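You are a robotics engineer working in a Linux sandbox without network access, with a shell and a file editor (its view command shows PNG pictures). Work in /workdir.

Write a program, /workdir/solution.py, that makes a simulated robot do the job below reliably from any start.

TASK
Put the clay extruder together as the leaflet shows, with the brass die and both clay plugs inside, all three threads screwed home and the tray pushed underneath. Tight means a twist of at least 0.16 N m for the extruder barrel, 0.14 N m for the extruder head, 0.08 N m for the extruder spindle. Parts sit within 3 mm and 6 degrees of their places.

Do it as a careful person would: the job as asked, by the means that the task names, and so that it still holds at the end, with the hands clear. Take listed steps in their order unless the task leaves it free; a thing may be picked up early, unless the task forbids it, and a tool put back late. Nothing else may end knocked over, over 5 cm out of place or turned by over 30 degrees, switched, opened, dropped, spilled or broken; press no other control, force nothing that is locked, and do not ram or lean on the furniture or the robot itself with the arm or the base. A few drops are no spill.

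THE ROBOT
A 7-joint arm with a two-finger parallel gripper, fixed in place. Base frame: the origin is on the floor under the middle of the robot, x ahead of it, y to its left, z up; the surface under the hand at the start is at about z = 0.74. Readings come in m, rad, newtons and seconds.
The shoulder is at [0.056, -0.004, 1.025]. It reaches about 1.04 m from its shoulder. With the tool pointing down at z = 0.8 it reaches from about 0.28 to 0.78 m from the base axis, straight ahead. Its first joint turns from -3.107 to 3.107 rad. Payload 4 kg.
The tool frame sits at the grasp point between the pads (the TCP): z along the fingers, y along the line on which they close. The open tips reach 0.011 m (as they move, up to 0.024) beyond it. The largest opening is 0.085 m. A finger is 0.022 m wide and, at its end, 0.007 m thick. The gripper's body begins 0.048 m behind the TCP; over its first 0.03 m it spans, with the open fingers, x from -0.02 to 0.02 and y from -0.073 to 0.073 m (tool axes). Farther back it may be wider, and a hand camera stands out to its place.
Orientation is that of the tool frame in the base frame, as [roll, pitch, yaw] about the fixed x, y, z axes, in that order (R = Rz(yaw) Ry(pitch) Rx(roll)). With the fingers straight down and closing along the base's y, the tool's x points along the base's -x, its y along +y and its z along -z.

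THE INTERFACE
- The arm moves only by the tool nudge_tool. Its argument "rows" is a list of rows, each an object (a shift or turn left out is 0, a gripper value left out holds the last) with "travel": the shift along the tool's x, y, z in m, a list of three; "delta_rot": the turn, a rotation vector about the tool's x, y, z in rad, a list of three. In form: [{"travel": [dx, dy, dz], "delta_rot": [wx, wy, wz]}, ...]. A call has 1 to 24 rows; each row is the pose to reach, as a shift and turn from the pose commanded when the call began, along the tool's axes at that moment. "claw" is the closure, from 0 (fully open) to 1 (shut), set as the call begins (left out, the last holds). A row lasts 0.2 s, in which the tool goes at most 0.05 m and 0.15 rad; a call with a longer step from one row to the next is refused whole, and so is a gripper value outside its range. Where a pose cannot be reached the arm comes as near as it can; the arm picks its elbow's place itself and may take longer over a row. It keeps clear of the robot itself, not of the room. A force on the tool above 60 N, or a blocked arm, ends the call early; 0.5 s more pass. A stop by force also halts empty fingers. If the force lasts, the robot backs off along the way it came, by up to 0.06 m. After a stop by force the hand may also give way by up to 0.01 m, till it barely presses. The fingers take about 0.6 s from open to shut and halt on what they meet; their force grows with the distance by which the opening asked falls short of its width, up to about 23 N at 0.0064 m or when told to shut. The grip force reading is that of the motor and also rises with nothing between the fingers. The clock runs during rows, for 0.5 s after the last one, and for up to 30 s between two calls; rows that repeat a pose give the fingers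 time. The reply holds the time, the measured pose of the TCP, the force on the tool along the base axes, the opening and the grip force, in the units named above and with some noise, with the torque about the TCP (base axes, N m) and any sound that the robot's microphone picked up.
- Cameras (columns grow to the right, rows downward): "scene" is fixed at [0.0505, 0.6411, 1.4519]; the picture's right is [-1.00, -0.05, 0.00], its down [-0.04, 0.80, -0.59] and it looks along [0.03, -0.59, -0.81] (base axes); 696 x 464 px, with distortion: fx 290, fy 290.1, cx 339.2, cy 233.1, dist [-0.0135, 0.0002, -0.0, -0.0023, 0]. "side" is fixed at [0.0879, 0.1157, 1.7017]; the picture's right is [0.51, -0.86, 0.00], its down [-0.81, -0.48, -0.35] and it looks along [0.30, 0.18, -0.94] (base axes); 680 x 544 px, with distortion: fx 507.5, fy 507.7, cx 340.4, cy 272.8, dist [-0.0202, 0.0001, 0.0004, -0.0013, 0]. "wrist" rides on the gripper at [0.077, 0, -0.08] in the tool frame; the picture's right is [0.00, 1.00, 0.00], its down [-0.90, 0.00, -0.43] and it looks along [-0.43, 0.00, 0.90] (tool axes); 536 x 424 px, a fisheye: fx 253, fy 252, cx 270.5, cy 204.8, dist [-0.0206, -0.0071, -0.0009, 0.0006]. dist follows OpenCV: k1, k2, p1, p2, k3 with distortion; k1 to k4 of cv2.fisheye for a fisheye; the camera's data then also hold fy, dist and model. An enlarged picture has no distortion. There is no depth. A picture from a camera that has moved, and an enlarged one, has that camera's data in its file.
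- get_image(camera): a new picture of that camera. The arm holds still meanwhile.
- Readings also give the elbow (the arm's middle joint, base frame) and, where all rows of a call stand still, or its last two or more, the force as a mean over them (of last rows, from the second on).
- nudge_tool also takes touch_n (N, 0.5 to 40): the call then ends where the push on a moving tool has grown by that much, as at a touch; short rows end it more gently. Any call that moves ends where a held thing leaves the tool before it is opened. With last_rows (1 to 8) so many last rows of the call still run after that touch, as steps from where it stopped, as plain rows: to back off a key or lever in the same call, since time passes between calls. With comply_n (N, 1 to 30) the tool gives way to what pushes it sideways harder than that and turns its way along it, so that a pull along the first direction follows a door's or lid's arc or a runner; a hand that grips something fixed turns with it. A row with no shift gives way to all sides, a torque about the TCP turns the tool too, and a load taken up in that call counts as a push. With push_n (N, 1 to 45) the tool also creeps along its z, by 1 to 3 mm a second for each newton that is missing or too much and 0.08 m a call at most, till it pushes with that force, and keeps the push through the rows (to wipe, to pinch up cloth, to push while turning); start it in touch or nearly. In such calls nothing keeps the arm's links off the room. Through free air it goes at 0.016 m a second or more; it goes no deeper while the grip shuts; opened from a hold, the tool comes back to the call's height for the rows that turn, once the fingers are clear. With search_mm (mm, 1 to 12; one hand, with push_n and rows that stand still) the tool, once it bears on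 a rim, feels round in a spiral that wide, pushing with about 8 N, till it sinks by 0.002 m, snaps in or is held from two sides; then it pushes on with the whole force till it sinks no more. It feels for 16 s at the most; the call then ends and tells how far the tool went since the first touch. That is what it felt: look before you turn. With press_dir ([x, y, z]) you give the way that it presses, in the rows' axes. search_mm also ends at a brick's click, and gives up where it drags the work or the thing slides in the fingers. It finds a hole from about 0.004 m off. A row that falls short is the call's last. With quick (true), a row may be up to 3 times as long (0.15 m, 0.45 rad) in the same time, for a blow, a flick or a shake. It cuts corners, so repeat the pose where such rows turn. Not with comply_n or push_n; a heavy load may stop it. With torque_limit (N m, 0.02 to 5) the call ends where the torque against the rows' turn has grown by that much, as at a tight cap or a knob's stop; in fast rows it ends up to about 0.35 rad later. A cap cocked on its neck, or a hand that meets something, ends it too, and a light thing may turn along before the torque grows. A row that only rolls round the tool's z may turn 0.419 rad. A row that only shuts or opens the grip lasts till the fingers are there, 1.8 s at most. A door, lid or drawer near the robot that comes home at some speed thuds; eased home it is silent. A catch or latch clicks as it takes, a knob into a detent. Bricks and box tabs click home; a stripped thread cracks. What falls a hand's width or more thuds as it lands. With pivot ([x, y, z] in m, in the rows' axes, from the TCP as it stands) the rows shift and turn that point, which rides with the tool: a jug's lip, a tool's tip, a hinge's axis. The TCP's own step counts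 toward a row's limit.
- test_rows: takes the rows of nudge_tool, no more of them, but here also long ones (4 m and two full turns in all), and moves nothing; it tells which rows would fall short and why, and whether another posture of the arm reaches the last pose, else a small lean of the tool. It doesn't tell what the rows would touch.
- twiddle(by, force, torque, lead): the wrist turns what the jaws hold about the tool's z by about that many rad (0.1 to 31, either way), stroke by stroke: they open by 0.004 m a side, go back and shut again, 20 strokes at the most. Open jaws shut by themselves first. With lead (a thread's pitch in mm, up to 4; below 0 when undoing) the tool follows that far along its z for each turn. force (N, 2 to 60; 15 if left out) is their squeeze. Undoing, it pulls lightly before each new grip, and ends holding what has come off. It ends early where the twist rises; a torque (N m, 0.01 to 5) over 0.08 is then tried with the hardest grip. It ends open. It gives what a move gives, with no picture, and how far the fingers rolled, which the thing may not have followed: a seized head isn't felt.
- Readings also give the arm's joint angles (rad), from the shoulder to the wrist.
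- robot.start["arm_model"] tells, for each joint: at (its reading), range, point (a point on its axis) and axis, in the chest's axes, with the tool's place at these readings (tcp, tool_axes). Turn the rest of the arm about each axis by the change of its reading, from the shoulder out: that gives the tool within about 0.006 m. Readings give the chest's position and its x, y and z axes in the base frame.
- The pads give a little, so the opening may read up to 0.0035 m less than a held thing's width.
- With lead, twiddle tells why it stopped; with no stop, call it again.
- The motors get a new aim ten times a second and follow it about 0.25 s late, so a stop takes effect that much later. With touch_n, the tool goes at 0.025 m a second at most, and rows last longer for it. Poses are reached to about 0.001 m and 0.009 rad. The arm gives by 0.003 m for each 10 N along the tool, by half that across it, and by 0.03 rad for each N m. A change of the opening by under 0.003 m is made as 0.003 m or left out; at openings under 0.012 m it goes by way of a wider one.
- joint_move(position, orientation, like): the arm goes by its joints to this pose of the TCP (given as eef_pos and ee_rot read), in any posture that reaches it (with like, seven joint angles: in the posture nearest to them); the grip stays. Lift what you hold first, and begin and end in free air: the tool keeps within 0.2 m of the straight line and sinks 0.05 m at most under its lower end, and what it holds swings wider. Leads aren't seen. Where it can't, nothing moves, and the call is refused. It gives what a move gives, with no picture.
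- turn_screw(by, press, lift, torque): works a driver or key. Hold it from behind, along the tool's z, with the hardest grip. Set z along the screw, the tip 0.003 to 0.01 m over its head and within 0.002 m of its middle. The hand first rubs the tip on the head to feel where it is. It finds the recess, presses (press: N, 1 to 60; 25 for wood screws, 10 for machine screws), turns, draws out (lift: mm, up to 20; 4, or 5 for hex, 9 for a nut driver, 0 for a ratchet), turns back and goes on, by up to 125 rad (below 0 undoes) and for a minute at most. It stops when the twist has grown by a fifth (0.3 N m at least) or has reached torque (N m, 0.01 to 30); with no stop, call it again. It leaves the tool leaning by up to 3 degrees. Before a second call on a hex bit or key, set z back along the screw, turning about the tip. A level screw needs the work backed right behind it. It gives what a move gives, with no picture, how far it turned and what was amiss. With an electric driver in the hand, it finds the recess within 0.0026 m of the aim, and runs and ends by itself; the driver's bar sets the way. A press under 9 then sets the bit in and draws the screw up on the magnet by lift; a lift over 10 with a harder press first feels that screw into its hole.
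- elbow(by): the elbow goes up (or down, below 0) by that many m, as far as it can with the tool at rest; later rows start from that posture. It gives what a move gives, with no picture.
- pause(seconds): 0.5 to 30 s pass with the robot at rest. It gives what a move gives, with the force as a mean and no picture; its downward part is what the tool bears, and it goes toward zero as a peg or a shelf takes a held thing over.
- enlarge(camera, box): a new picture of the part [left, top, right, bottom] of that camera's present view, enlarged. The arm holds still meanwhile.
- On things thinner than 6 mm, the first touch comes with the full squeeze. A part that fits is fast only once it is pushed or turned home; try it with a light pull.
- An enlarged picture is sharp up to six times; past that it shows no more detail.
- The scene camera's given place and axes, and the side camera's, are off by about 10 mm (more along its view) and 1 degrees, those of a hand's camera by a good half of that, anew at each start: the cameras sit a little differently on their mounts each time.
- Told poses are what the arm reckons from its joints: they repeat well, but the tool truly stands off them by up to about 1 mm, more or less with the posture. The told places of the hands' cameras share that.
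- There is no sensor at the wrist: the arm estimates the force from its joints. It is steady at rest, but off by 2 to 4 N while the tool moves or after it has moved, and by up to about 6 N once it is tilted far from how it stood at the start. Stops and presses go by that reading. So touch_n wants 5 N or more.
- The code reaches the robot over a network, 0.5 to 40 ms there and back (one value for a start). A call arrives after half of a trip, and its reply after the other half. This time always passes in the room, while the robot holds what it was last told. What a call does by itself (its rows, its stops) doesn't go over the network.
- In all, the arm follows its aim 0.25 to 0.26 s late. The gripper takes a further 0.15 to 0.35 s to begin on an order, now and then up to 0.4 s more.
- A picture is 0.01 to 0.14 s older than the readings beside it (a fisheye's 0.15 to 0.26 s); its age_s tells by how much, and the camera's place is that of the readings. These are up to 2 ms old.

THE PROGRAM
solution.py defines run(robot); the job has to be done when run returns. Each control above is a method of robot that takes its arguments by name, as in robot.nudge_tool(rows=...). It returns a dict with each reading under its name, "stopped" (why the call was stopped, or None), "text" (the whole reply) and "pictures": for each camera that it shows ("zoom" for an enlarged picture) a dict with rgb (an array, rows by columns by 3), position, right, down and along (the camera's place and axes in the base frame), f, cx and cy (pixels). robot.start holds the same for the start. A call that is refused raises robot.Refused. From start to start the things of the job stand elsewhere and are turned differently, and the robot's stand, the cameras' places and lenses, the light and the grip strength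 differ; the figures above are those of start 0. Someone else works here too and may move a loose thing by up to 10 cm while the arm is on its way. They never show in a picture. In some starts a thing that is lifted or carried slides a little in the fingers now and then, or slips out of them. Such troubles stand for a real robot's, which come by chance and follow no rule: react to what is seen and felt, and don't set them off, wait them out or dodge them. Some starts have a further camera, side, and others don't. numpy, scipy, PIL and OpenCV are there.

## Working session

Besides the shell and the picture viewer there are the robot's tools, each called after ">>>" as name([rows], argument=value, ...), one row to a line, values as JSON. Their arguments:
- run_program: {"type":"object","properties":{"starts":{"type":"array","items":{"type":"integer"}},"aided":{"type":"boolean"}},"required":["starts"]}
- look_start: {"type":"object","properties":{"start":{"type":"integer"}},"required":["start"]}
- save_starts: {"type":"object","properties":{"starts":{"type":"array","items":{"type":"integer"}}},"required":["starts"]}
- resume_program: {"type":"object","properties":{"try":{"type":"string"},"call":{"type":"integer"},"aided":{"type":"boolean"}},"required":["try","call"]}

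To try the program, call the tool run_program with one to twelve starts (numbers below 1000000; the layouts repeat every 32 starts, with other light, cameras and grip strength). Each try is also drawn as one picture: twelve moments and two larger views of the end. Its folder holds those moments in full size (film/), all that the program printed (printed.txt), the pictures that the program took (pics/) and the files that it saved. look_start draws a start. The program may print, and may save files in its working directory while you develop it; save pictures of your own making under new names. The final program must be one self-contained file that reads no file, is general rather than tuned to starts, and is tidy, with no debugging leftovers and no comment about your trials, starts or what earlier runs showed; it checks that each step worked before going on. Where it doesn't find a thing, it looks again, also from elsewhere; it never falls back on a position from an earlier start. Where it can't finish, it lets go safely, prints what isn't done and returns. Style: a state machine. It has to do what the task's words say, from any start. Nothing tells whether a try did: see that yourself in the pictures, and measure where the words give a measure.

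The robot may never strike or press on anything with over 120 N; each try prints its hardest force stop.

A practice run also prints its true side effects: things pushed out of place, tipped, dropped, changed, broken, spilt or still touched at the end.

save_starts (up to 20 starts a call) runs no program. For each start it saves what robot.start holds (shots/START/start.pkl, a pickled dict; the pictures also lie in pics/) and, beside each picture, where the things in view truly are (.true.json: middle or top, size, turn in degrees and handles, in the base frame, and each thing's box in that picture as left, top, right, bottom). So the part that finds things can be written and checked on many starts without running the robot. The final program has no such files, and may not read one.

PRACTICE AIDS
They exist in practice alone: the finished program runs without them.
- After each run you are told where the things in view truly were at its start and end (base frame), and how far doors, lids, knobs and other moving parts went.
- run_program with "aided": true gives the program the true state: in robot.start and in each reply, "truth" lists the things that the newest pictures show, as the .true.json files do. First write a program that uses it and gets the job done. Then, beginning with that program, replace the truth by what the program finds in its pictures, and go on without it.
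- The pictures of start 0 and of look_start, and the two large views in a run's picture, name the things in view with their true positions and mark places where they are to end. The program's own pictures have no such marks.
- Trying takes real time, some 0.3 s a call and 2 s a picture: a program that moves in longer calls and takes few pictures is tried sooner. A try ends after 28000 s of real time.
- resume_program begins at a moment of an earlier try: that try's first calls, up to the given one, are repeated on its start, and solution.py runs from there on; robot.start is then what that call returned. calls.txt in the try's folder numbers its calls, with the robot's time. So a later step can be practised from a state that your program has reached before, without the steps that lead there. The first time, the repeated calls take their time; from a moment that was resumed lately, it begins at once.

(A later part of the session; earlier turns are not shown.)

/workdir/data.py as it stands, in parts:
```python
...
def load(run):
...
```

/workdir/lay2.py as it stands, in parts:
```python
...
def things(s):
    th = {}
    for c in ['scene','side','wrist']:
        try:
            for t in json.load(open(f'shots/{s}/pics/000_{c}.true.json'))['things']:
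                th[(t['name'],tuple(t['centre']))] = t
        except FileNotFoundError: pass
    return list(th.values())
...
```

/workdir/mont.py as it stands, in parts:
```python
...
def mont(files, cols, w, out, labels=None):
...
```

```bash
cd /workdir && cat dev/proxy.py dev/e3.py data.py measure.py mont.py; nproc; free -g
```

```text
# ======================= development only =======================
import pickle, time, traceback
np.set_printoptions(precision=4, suppress=True, linewidth=200)
_log = open('log.txt', 'w')
def log(*a):
    print(*a, file=_log, flush=True)
class Proxy:
    def __init__(s, robot):
        s._r = robot; s.start = robot.start; s.Refused = robot.Refused; s.n = 0; s.shots = []; s.state = robot.start; s.truth = {}; s.tag = ''
        s._truth(robot.start)
    def _truth(s, r):
        for n in set(t['name'] for t in r.get('truth') or []):
            s.truth[n] = [t for t in r['truth'] if t['name'] == n]
    def T(s, n, i=0):
        return [t for k, v in s.truth.items() if n in k for t in v][i]
    def __getattr__(s, name):
        def f(**kw):
            try: r = getattr(s._r, name)(**kw)
            except s.Refused as e:
                log('REFUSED', name, e); raise
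            s.n += 1; s._truth(r)
            opt = {k: (round(v, 3) if isinstance(v, float) else v) for k, v in kw.items() if k not in ('rows', 'like', 'position', 'orientation')}
            if 'eef_pos' in r:
                s.state = r
                known = ('time_s', 'eef_pos', 'ee_rot', 'ft_force', 'moment', 'width', 'gripper_force', 'joint angles', 'elbow', 'chest', 'joints allow')
                extra = [l for l in r['text'].split('\n') if not l.startswith(known)]
                log('#%d %.1f %s' % (s.n, r['time_s'], name[:5]), len(kw.get('rows', [])), opt or '', np.round(np.array(r['eef_pos']) * 1000, 1), 'F', r['ft_force'], 'M', r['moment'], 'w%.1f g%.0f' % (r['width'] * 1000, r['gripper_force']), 'q', np.round(r['joint angles'], 2), ' | '.join(extra))
            elif r.get('pictures'):
                for k, pc in r['pictures'].items():
                    pc = dict(pc); pc['jpg'] = cv2.imencode('.jpg', pc.pop('rgb')[:, :, ::-1], [cv2.IMWRITE_JPEG_QUALITY, 97, cv2.IMWRITE_JPEG_SAMPLING_FACTOR, cv2.IMWRITE_JPEG_SAMPLING_FACTOR_444])[1].tobytes()
                    s.shots.append(dict(n=s.n, tag=s.tag, kind=k, pic=pc, opt=opt, truth=r.get('truth'), state={k: v for k, v in s.state.items() if k not in ('pictures', 'truth')}))
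                log('#%d pic %d' % (s.n, len(s.shots) - 1), s.tag, opt)
            else: log('#%d' % s.n, name, r['text'])
            return r
        return f
    def save(s):
        st = dict(s.start); st['pictures'] = {k: {a: b for a, b in v.items() if a != 'rgb'} for k, v in st.get('pictures', {}).items()}
        pickle.dump(dict(start=st, shots=s.shots), open('shots.pkl', 'wb'))
def run(robot):
    px = Proxy(robot)
    try: experiment(px)
    except Exception:
        log(traceback.format_exc()); print(traceback.format_exc()[-600:])
    finally: px.save()
def lookpose(cam,X,az,tilt,dist,ang=22*DEG):
    # tool x toward az; tool leaned by tilt about its y; X seen at angle ang from the tool's z
    P=Pose.of(np.zeros(3),-UP,heading(az)); P=P@Pose(np.zeros(3),turn([0,-tilt,0]))
    local=cam.mount.p+dist*np.array([-np.sin(ang),0,np.cos(ang)])
    return Pose(X-P.R@local,P.R)
def experiment(px):
    arm=Arm(px); cam=Camera(arm)
    arm.elbow_up()
    K=arm.kinematics
    def go(P,safe=0.93):
        q=K.solve(P); log('want',None if q is None else np.round(q,2),K.slack(q))
        if K.slack(q)<0.05: return False
        h=max(safe,min(arm.pose.p[2],P.p[2]))
        a=arm.pose.at_height(max(h,arm.pose.p[2])); b=P.at_height(max(h,P.p[2]))
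        arm.sweep([arm.pose]+arm.crossing(a,b)+[P]); return True
    S=np.array(px.T('stand')['centre']); az=bearing(S-K.base)
    px.tag='survey'
    for d in (-35,0,35):
        if go(lookpose(cam,K.base+0.56*heading(az+d*DEG)+UP*0.74,az+d*DEG,-0*DEG,0.40,12*DEG)): cam.wide()
    for n,i,size in (('stand',0,.2),('brass',0,.075),('plug',0,.075),('piston',0,.075),('barrel',0,.13),('head',0,.09),('spindle',0,.11),('tray',0,.15)):
        px.tag=n; X=np.array(px.T(n,i)['centre']); az=bearing(X-K.base)
        for k,(d,t) in enumerate(((-150,0),(-150,35),(-75,0),(-90,40),(0,0),(90,25),(150,0))):
            if n!='stand' and k in(2,6): continue
            if go(lookpose(cam,X,az+d*DEG,t*DEG,0.2 if n!='stand' else 0.22)):
                cam.close_up(X,size)
                if n=='stand': cam.close_up(X+UP*0.03,0.07)
import pickle, cv2, numpy as np, types
from lib import *
np.set_printoptions(precision=4, suppress=True, linewidth=200)
def load(run):
    D=pickle.load(open(f'runs/{run}/shots.pkl','rb'))
    cam=types.SimpleNamespace(); views=[]
    for s in D['shots']:
        pc=dict(s['pic']); pc['rgb']=cv2.imdecode(np.frombuffer(pc['jpg'],np.uint8),1)[:,:,::-1].copy()
        st=s['state']
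        cam.arm=types.SimpleNamespace(pose=Pose(np.array(st['eef_pos']),Rotation.from_euler('xyz',st['ee_rot']).as_matrix()),width=st['width'])
        if not hasattr(cam,'lens'):
            cam.lens=pc; cam.told_mount=cam.mount=cam.arm.pose.inverse()@picture_pose(pc)
        v=View(cam,pc); v.tag=s['tag']; v.truth=s['truth']; v.n=s['n']; v.i=len(views); v.kind=s['kind']; v.opt=s.get('opt',{}); views.append(v)
    return D['start'],cam,views
def truth(start,views,name):
    for tr in [start.get('truth')]+[v.truth for v in views]:
        l=[t for t in tr or [] if name in t['name']]
        if l: return l
from data import *; from mont import mont
from scipy.optimize import least_squares
def nudge(P,d): return Pose(P.p+d[:3],turn(d[3:6])@P.R)
def draw(v,shape,pose,scale=2,beside=(),crop=True):
    pts,px,nm=v.edges(shape,pose,beside); im=cv2.resize(v.rgb[:,:,::-1],None,fx=scale,fy=scale,interpolation=cv2.INTER_CUBIC)
    if len(px):
        off,w=v.nearest_edges(px,nm,2)
        for p,o,ww in zip(px,off,w):
            cv2.circle(im,tuple(np.round((p+.5)*scale-.5).astype(int)),2 if scale>1 else 1,(255,0,0) if abs(o)<1.5 and ww>.4 else (255,0,255),-1)
        if crop:
            c=((px.min(0)+px.max(0))/2*scale).astype(int); h=int((px.max(0)-px.min(0)).max()*scale/2)+20
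            im=cv2.copyMakeBorder(im,h,h,h,h,0)[c[1]:c[1]+2*h,c[0]:c[0]+2*h].copy()
    return im
def measure(make,par,pose,views,cam,free,mount=False,reaches=(12,8,5,3,2,2,1.5,1.5),fixpose=(),slop=True):
    """par: dict of dims; free: names"""
    par=dict(par); npose=6
    for v in views:
        if not hasattr(v,'dx'): v.dx=np.zeros(2)
    sh=make(par)
    for v in views:
        pts,px,nm=v.edges(sh,pose); g=np.stack(np.meshgrid(np.arange(-12,12.1,1),np.arange(-12,12.1,1)),-1).reshape(-1,1,2)
        q=px[None]+g; sl=np.linalg.norm(v.sample(q+nm*.5)-v.sample(q-nm*.5),axis=2); v.dx=g[np.argmax((sl/(sl+10)).sum(1)),0]
    for reach in reaches:
        shape=make(par); data=[]
        dsh=[make({**par,k:par[k]+1e-3}) for k in free]
        A=[];b=[];W=[];nv=len(views)
        for iv,v in enumerate(views):
            eye=pose.inner(v.eye.p); L=shape.outline(eye)
            keep=v.shows(pose.outer(L[:,:3]))&~shape.hides(L[:,:3],eye)
            pts=L[keep,:3]; px=v.pixels(pose.outer(pts)); al=unit(v.pixels(pose.outer(pts+1e-4*L[keep,3:]))-px); nm=al[:,::-1]*[1,-1]
            off,w=v.nearest_edges(px+v.dx,nm,reach); w=w*np.clip(1-(off/(1.5*reach))**2,0,1)**2
            J=[]
            for k in range(6):
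                d=np.zeros(6); d[k]=1e-5; J.append(((v.pixels(nudge(pose,d).outer(pts))-px)*nm).sum(1)/1e-5*1e-3*(1 if k<3 else 17.45))
            m0=cam.mount
            for k in range(6):
                d=np.zeros(6); d[k]=1e-5; cam.mount=nudge(m0,d); J.append(((v.pixels(pose.outer(pts))-px)*nm).sum(1)/1e-5*1e-3*(1 if k<3 else 17.45)); cam.mount=m0
            for s2 in dsh:
                L2=s2.outline(eye)
                J.append(((v.pixels(pose.outer(L2[keep,:3]))-px)*nm).sum(1)/1e-3 if len(L2)==len(L) else 0*off)
            S=np.zeros((len(off),2*nv)); S[:,2*iv:2*iv+2]=nm
            A.append(np.hstack([np.array(J).T,S])); b.append(off); W.append(w)
        A=np.vstack(A);b=np.concatenate(b);W=np.concatenate(W)
        pr=np.r_[[1e-3]*6,[1e-2 if mount else 1e9]*6,[0.3]*len(free),[1 if slop else 1e9]*(2*nv)]
        for k in fixpose: pr[k]=1e9
        x0=np.r_[np.zeros(12+len(free)),np.concatenate([v.dx for v in views])]
        x=np.linalg.solve(A.T@(A*W[:,None])+np.diag(pr),A.T@(W*b)-pr*x0*(1 if slop else 0))
        sc=np.r_[[1e-3]*3,[DEG]*3]
        pose=nudge(pose,x[:6]*sc); cam.mount=nudge(cam.mount,x[6:12]*sc)
        for k,d in zip(free,x[12:]): par[k]+=d
        for iv,v in enumerate(views): v.dx=v.dx+x[12+len(free)+2*iv:][:2]
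    print('rms',np.sqrt((W*b*b).sum()/W.sum()).round(2),'support',W.mean().round(2),'pose',pose.p,np.degrees(bearing(pose.x)).round(1),'z',pose.z)
    print({k:round(float(par[k]),2) for k in par}); print('dx',np.round([v.dx for v in views],1).ravel())
    return par,pose,make(par)
class Moved:
    pass
import sys, cv2, numpy as np
def mont(files, cols, w, out, labels=None):
    ims=[]
    for i,f in enumerate(files):
        im = cv2.imread(f) if isinstance(f,str) else f
        h=int(im.shape[0]*w/im.shape[1])
        im=cv2.resize(im,(w,h),interpolation=cv2.INTER_AREA if w<im.shape[1] else cv2.INTER_CUBIC)
        lab = labels[i] if labels else (f[-28:] if isinstance(f,str) else str(i))
        cv2.putText(im,lab,(3,14),0,0.45,(0,0,0),3); cv2.putText(im,lab,(3,14),0,0.45,(0,255,255),1)
        ims.append(im)
    H=max(i.shape[0] for i in ims)
    rows=(len(ims)+cols-1)//cols
    M=np.zeros((rows*H,cols*w,3),np.uint8)
    for i,im in enumerate(ims):
        M[i//cols*H:i//cols*H+im.shape[0], i%cols*w:(i%cols+1)*w]=im
    cv2.imwrite(out,M)
if __name__=='__main__':
    mont(sys.argv[4:], int(sys.argv[2]), int(sys.argv[3]), sys.argv[1])
2
               total        used        free      shared  buff/cache   available
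Mem:               3           0           3           0           0           3
Swap:              0           0           0
```

```bash
cd /workdir && python3 lay2.py; cat lay2.py; cat shots/0/pics/*scene.true.json | head -c 2500; ls shots/0 shots/0/pics
```

```text
0 3 die r0.53 a79 | stand r0.54 a47 y-47 | bar r0.35 a43 T95 y157 | head r0.48 a11 | pis r0.54 a59 | spi r0.53 a26 | plug r0.38 a72 | plug r0.59 a77 | tray r0.61 a15
1 3 die r0.56 a45 T16 | stand r0.60 a32 y-40 | bar r0.48 a22 T95 y-68 | head r0.61 a4 | pis r0.45 a33 | spi r0.65 a15 | plug r0.70 a55 | plug r0.57 a60 | tray r0.74 a7
2 3 die r0.49 a54 | stand r0.64 a41 y-42 | bar r0.60 a9 T95 y117 | head r0.45 a35 | pis r0.55 a80 | spi r0.66 a24 | plug r0.69 a52 | plug r0.66 a68 | tray r0.74 a16
3 3 die r0.65 a74 | stand r0.54 a43 y-54 | bar r0.57 a32 T95 y127 | head r0.41 a34 | pis r0.42 a47 | spi r0.56 a21 | plug r0.69 a58 | plug r0.57 a72 | tray r0.65 a12
4 3 die r0.63 a63 | stand r0.64 a49 y-76 | bar r0.72 a42 T95 y-45 | head r0.60 a9 | pis r0.52 a79 | spi r0.64 a28 | plug r0.45 a48 | plug r0.67 a71 | tray r0.72 a19
5 3 die r0.60 a80 | stand r0.55 a41 y-42 | bar r0.49 a18 T95 y-14 | head r0.68 a36 | pis r0.48 a74 | spi r0.56 a21 | plug r0.64 a69 | plug r0.56 a72 | tray r0.66 a12
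6 3 die r0.70 a67 | stand r0.60 a44 y-40 | bar r0.63 a34 T95 y134 | head r0.77 a20 | pis r0.49 a43 | spi r0.60 a22 | plug r0.68 a61 | plug r0.61 a69 | tray r0.69 a13
7 3 die r0.63 a65 | stand r0.53 a44 y-49 | bar r0.73 a24 T106 y42 | head r0.49 a26 T20 | pis r0.41 a47 | spi r0.57 a21 | plug r0.66 a50 | plug r0.56 a72 | tray r0.66 a11
8 3 die r0.63 a65 | stand r0.53 a53 y-65 | bar r0.41 a6 T95 y169 | head r0.29 a38 | leaf r0.78 a51 y-42 | pis r0.65 a72 | spi r0.47 a29 | plug r0.51 a81 | plug r0.57 a83 | tray r0.55 a17
9 3 die r0.56 a62 | stand r0.60 a43 y-42 | bar r0.77 a10 T83 y-57 | head r0.48 a36 | pis r0.65 a75 | spi r0.61 a23 | plug r0.71 a41 | plug r0.61 a71 | tray r0.69 a14
10 3 die r0.49 a63 | stand r0.60 a48 y-32 | bar r0.58 a10 T95 y93 | head r0.70 a28 | pis r0.69 a71 | spi r0.59 a27 | plug r0.42 a50 | plug r0.64 a74 | tray r0.68 a17
11 3 die r0.33 a35 | stand r0.55 a36 y-63 | bar r0.52 a-1 T95 y-11 | head r0.45 a14 | pis r0.40 a40 | spi r0.58 a15 | plug r0.55 a55 | plug r0.56 a68 | tray r0.69 a8
12 3 die r0.39 a72 T29 | stand r0.56 a39 y-51 | bar r0.52 a10 T95 y87 | head r0.62 a-7 T19 | pis r0.49 a56 | spi r0.58 a16 | plug r0.60 a62 | plug r0.54 a65 | tray r0.69 a8
13 3 die r0.45 a37 | stand r0.62 a38 y-44 | bar r0.69 a30 T95 y117 | head r0.58 a7 | pis r0.41 a48 | spi r0.63 a18 | plug r0.71 a52 | plug r0.58 a64 | tray r0.72 a10
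14 3 die r0.81 a61 | stand r0.65 a53 y-48 | bar r0.43 a45 T95 y-118 | head r0.66 a41 T15 | pis r0.47 a65 | spi r0.63 a33 | plug r0.76 a72 | plug r0.69 a75 | tray r0.70 a23
15 3 die r0.67 a51 T35 | stand r0.65 a38 y-33 | bar r0.75 a24 T95 y101 | head r0.60 a12 | pis r0.65 a72 | spi r0.67 a20 | plug r0.44 a36 | plug r0.65 a64 | tray r0.77 a12
16 3 die r0.43 a56 | stand r0.62 a51 y-48 | bar r0.42 a48 T95 y114 | head r0.71 a32 | pis r0.60 a65 | spi r0.56 a31 | plug r0.59 a91 T28 | plug r0.67 a78 | tray r0.64 a21
17 3 die r0.59 a67 | stand r0.56 a48 y-56 | bar r0.43 a39 T95 y114 | head r0.41 a9 T19 | pis r0.68 a69 | spi r0.54 a25 | plug r0.38 a73 | plug r0.59 a77 | tray r0.63 a15
18 3 die r0.44 a56 | stand r0.52 a41 y-40 | bar r0.57 a22 T95 y-115 | head r0.46 a3 | pis r0.37 a53 | spi r0.50 a19 | plug r0.54 a60 | plug r0.51 a74 | tray r0.61 a9
19 3 die r0.68 a66 | stand r0.62 a42 y-49 | bar r0.56 a2 T95 y127 | head r0.51 a23 | pis r0.41 a37 | spi r0.60 a23 | plug r0.53 a72 | plug r0.60 a69 | tray r0.70 a14
20 3 die r0.72 a47 | stand r0.61 a39 y-41 | bar r0.64 a30 T95 y116 | head r0.57 a6 | pis r0.65 a60 | spi r0.63 a18 | plug r0.52 a52 T28 | plug r0.59 a66 | tray r0.73 a10
21 3 die r0.53 a65 T17 | stand r0.72 a43 y-48 | bar r0.66 a16 T95 y-62 | head r0.63 a26 | pis r0.50 a42 | spi r0.70 a26 | plug r0.57 a52 | plug r0.70 a65 | tray r0.78 a18
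22 3 die r0.50 a45 | stand r0.63 a37 y-27 | bar r0.78 a15 T95 y134 | head r0.46 a29 | pis r0.69 a66 | spi r0.62 a17 | plug r0.68 a50 T27 | plug r0.59 a65 | tray r0.72 a9
23 3 die r0.42 a24 | stand r0.58 a30 y-33 | bar r0.59 a0 T95 y-145 | head r0.73 a-3 T15 | pis r0.60 a60 | spi r0.59 a12 | plug r0.63 a43 | plug r0.52 a63 | tray r0.70 a4
24 3 die r0.51 a75 T37 | stand r0.67 a52 y-42 | bar r0.46 a49 T95 y102 | head r0.68 a13 T17 | pis r0.49 a61 | spi r0.63 a33 | plug r0.77 a72 | plug r0.68 a74 | tray r0.70 a22
25 3 die r0.45 a73 | stand r0.61 a37 y-34 | bar r0.46 a15 T95 y-72 | head r0.68 a19 | pis r0.69 a52 | spi r0.61 a18 | plug r0.61 a53 | plug r0.59 a63 | tray r0.71 a10
26 3 die r0.72 a69 | stand r0.59 a46 y-30 | bar r0.49 a44 T95 y-98 | head r0.51 a7 | pis r0.73 a59 | spi r0.58 a26 | plug r0.44 a51 | plug r0.64 a73 | tray r0.66 a17
27 3 die r0.33 a63 T17 | stand r0.53 a41 y-70 | bar r0.38 a21 T84 y157 | head r0.48 a4 | pis r0.42 a90 | spi r0.52 a18 | plug r0.52 a81 | plug r0.52 a74 | tray r0.62 a9
28 3 die r0.36 a32 | stand r0.58 a38 y-47 | bar r0.44 a27 T95 y58 | head r0.56 a23 T19 | pis r0.68 a60 | spi r0.57 a15 | plug r0.45 a48 | plug r0.56 a68 | tray r0.68 a7
29 3 die r0.42 a51 | stand r0.59 a39 y-45 | bar r0.79 a35 T95 y-98 | head r0.60 a-3 T22 | pis r0.60 a71 | spi r0.62 a19 | plug r0.73 a58 | plug r0.60 a66 | tray r0.71 a11
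30 3 die r0.56 a78 | stand r0.65 a48 y-48 | bar r0.51 a24 T95 y-70 | head r0.71 a36 T23 | pis r0.58 a62 T35 | spi r0.63 a29 | plug r0.44 a51 | plug r0.67 a73 | tray r0.71 a19
31 3 die r0.77 a62 | stand r0.64 a47 y-33 | bar r0.64 a11 T96 y-56 | head r0.57 a7 | pis r0.50 a65 T38 | spi r0.62 a28 | plug r0.69 a58 | plug r0.69 a72 | tray r0.71 a19
import json, glob, pickle, numpy as np
def things(s):
    th = {}
    for c in ['scene','side','wrist']:
        try:
            for t in json.load(open(f'shots/{s}/pics/000_{c}.true.json'))['things']:
                th[(t['name'],tuple(t['centre']))] = t
        except FileNotFoundError: pass
    return list(th.values())
if __name__=='__main__':
  short={'brass twig die':'die','clay extruder stand':'stand','extruder barrel':'bar','extruder head':'head','extruder piston':'pis','extruder spindle':'spi','grey clay plug':'plug','yellow catch tray':'tray','extruder leaflet':'leaf'}
  for s in range(32):
    st = pickle.load(open(f'shots/{s}/start.pkl','rb'))
    o=[]
    for t in sorted(things(s),key=lambda t:t['name']):
        if t['name'] in short:
            c=t['centre']
            o.append('%s r%.2f a%d%s%s'%(short[t['name']],np.hypot(c[0]-.06,c[1]),np.degrees(np.arctan2(c[1],c[0]-.06)),(' T%d'%t['tilt'] if t['tilt'] else ''), ' y%d'%t['yaw'] if short[t['name']] in('stand','bar','leaf') else ''))
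    print(s,len(st['pictures']),' | '.join(o))
{"time_s": 0.0, "things": [{"name": "clay extruder stand", "centre": [0.429, 0.398, 0.772], "size": [0.15, 0.13, 0.064], "yaw": -47.0, "tilt": 0, "foot_top_z": [0.74, 0.804], "box": [152, 284, 228, 364]}, {"name": "brass twig die", "centre": [0.156, 0.526, 0.759], "size": [0.041, 0.041, 0.014], "yaw": 173.0, "tilt": 0, "foot_top_z": [0.752, 0.766], "box": [281, 372, 301, 395]}, {"name": "grey clay plug", "centre": [0.172, 0.364, 0.751], "size": [0.034, 0.034, 0.023], "yaw": 15.0, "tilt": 0, "foot_top_z": [0.74, 0.763], "box": [288, 303, 302, 320]}, {"name": "grey clay plug", "centre": [0.188, 0.578, 0.763], "size": [0.034, 0.034, 0.023], "yaw": 137.0, "tilt": 0, "foot_top_z": [0.752, 0.775], "box": [261, 400, 281, 421]}, {"name": "extruder piston", "centre": [0.336, 0.469, 0.752], "size": [0.035, 0.035, 0.024], "yaw": 149.0, "tilt": 0, "foot_top_z": [0.74, 0.764], "box": [210, 344, 226, 361]}, {"name": "yellow catch tray", "centre": [0.647, 0.168, 0.762], "size": [0.056, 0.11, 0.02], "yaw": -48.0, "tilt": 0, "foot_top_z": [0.752, 0.772], "box": [118, 220, 165, 254]}, {"name": "extruder barrel", "centre": [0.311, 0.24, 0.766], "size": [0.055, 0.055, 0.088], "yaw": 157.0, "tilt": 95, "foot_top_z": [0.731, 0.8], "box": [239, 243, 260, 281]}, {"name": "extruder head", "centre": [0.533, 0.095, 0.765], "size": [0.055, 0.055, 0.026], "yaw": -53.0, "tilt": 0, "foot_top_z": [0.752, 0.778], "box": [178, 211, 199, 228]}, {"name": "extruder spindle", "centre": [0.53, 0.237, 0.785], "size": [0.043, 0.046, 0.067], "yaw": -48.0, "tilt": 0, "foot_top_z": [0.752, 0.819], "box": [153, 241, 172, 257]}, {"name": "extruder ware board", "centre": [0.577, 0.185, 0.761], "size": [0.27, 0.32, 0.042], "yaw": -48.0, "tilt": 0, "foot_top_z": [0.74, 0.782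], "box": [94, 194, 237, 315]}]}shots/0:
pics
start.pkl

shots/0/pics:
000_scene.json
000_scene.png
000_scene.true.json
000_side.json
000_side.png
000_side.true.json
000_wrist.json
000_wrist.png
000_wrist.true.json
```

>>> look_start(start=0)

```text
time_s: 0.0
eef_pos: [0.4567, 0.0473, 1.0971]
ee_rot: [-3.138, -0.002, 3.141]
ft_force: [0.0, 0.0, 0.0]
moment: [0.0, 0.0, 0.0]
width: 0.0853
gripper_force: 0.0
joint angles: [-0.726, 0.621, -1.552, 1.429, 0.627, 1.677, 2.395]
elbow: [0.232, -0.168, 1.371]
chest position: [-0.0, 0.0001, 1.0248]
chest axes: [[1.0, 0.0, 0.0], [0.0, 1.0, 0.0], [0.0, 0.0, 1.0]]
pictures: runs/008_start0/pics/000_scene.png, runs/008_start0/pics/000_wrist.png, runs/008_start0/pics/000_side.png
```

View /workdir/runs/008_start0/pics/000_side.png

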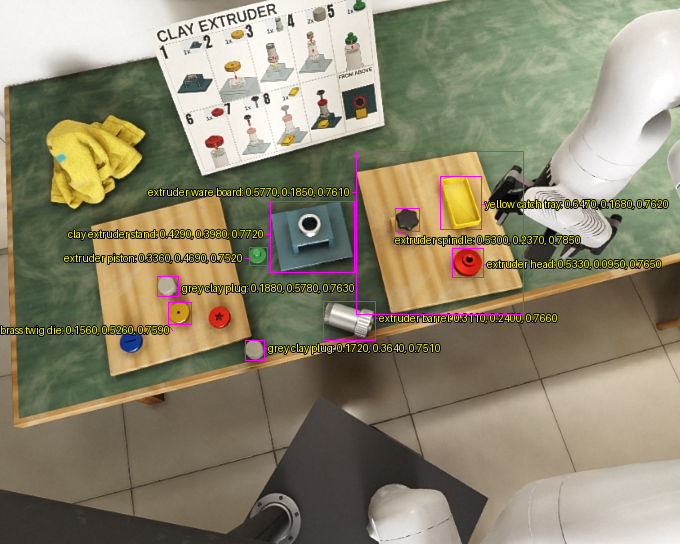

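```bash
cd /workdir && python3 - <<'E'
from data import *
from mont import mont
start,cam,views=load('006_start0')
mont([v.rgb[:,:,::-1].copy() for v in views[1:4]],3,536,'v/a.png')
print(start['arm_model'])
E
```

```text
{'at': [-0.72641, 0.62186, -1.55125, 1.43012, 0.62657, 1.67639, 2.39459], 'range': [[-3.05433, 3.05433], [-2.19911, 2.19911], [-3.05433, 3.05433], [0.03491, 2.53073], [-3.05433, 3.05433], [-2.04204, 2.04204], [-3.05433, 3.05433]], 'point': [[0.06, 0.0, -0.1284], [0.0564, -0.004, 0.0], [0.1438, -0.0902, 0.171], [0.2316, -0.1681, 0.3457], [0.3801, -0.0238, 0.3708], [0.4573, 0.0479, 0.3817], [0.457, 0.0476, 0.2142]], 'axis': [[0.0, 0.0, 1.0], [0.6642, 0.7476, 0.0], [-0.4355, 0.3869, -0.8128], [-0.5946, 0.5543, 0.5824], [-0.7303, -0.6754, -0.1027], [-0.6789, 0.7342, -0.0011], [0.0013, 0.0027, 1.0]], 'slides': [False, False, False, False, False, False, False], 'tcp': [0.4568, 0.0472, 0.0722], 'tool_axes': [[-1.0, 0.0007, 0.0013], [0.0007, 1.0, -0.0027], [-0.0013, -0.0027, -1.0]]}
```

View /workdir/v/a.png

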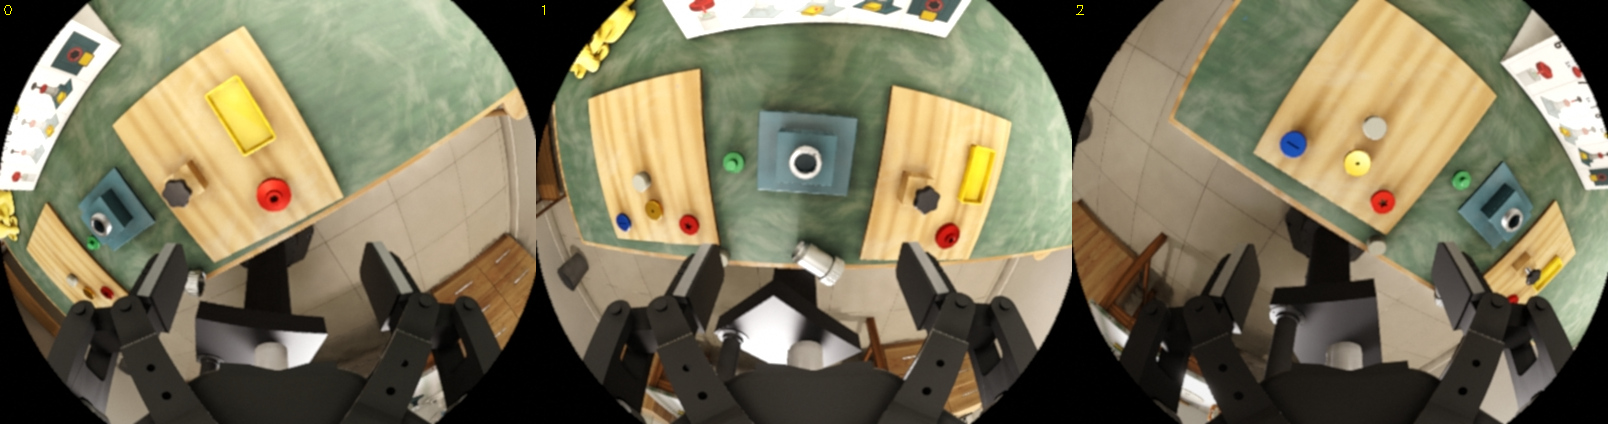

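```bash
cd /workdir && python3 - <<'E'
import json,glob,collections,numpy as np
from lay2 import things
seen=collections.OrderedDict()
for s in range(32):
    for t in things(s):
        seen.setdefault(t['name'],[]).append((s,t))
for n,l in seen.items(): print(n,len(l),l[0][1]['size'],l[0][1]['centre'],l[0][1]['foot_top_z'], sorted(set(t['yaw'] for s,t in l))[:8] if n in('extruder ware board','yellow catch tray','extruder spindle','extruder leaflet') else '')
# spindle relative to board
for s in range(0,32,4):
    T={t['name']:t for t in things(s)}
    b=T.get('extruder ware board'); 
    if not b: continue
    a=np.radians(b['yaw']); R=np.array([[np.cos(a),np.sin(a)],[-np.sin(a),np.cos(a)]])
    print(s,b['centre'],b['yaw'],[ (n[-7:],np.round(R@(np.array(T[n]['centre'][:2])-b['centre'][:2])*1000)) for n in ('extruder spindle','yellow catch tray','clay extruder stand') if n in T])
E
python3 mont.py v/a.png 4 400 shots/{3,7,12,15,21,24,27,30}/pics/000_scene.png
```

```text
clay extruder stand 32 [0.15, 0.13, 0.064] [0.429, 0.398, 0.772] [0.74, 0.804] 
brass twig die 32 [0.041, 0.041, 0.014] [0.156, 0.526, 0.759] [0.752, 0.766] 
grey clay plug 64 [0.034, 0.034, 0.023] [0.172, 0.364, 0.751] [0.74, 0.763] 
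extruder piston 32 [0.035, 0.035, 0.024] [0.336, 0.469, 0.752] [0.74, 0.764] 
yellow catch tray 32 [0.056, 0.11, 0.02] [0.647, 0.168, 0.762] [0.752, 0.772] [-51.0, -50.0, -49.0, -48.0, -47.0, -46.0, -45.0, -44.0]
extruder barrel 32 [0.055, 0.055, 0.088] [0.311, 0.24, 0.766] [0.731, 0.8] 
extruder head 32 [0.055, 0.055, 0.026] [0.533, 0.095, 0.765] [0.752, 0.778] 
extruder spindle 32 [0.043, 0.046, 0.067] [0.53, 0.237, 0.785] [0.752, 0.819] [-51.0, -50.0, -49.0, -48.0, -47.0, -46.0, -45.0, -44.0]
extruder ware board 17 [0.27, 0.32, 0.042] [0.577, 0.185, 0.761] [0.74, 0.782] [-49.0, -48.0, -47.0, -46.0, -45.0, -44.0, -42.0]
red star die 23 [0.041, 0.041, 0.014] [0.328, 0.37, 0.759] [0.752, 0.766] 
blue ribbon die 14 [0.041, 0.041, 0.014] [0.211, 0.494, 0.759] [0.752, 0.766] 
die ware board 16 [0.27, 0.32, 0.012] [0.35, 0.507, 0.746] [0.74, 0.752] 
extruder leaflet 1 [0.42, 0.193, 0.265] [0.545, 0.615, 0.873] [0.74, 1.005] [-42.0]
0 [0.577, 0.185, 0.761] -48.0 [('spindle', array([-70.,  -0.])), ('ch tray', array([59., 41.])), ('r stand', array([-257.,   33.]))]
4 [0.668, 0.258, 0.761] -45.0 [('spindle', array([-70.,   1.])), ('ch tray', array([60., 40.])), ('r stand', array([-295.,   26.]))]
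8 [0.516, 0.177, 0.761] -45.0 [('spindle', array([-69.,   0.])), ('ch tray', array([60., 40.])), ('r stand', array([-278.,   74.]))]
16 [0.585, 0.246, 0.761] -42.0 [('spindle', array([-70.,   0.])), ('ch tray', array([60., 39.])), ('r stand', array([-261.,   81.]))]
28 [0.66, 0.104, 0.761] -47.0 [('spindle', array([-70.,  -0.])), ('ch tray', array([60., 41.])), ('r stand', array([-292.,   66.]))]
```

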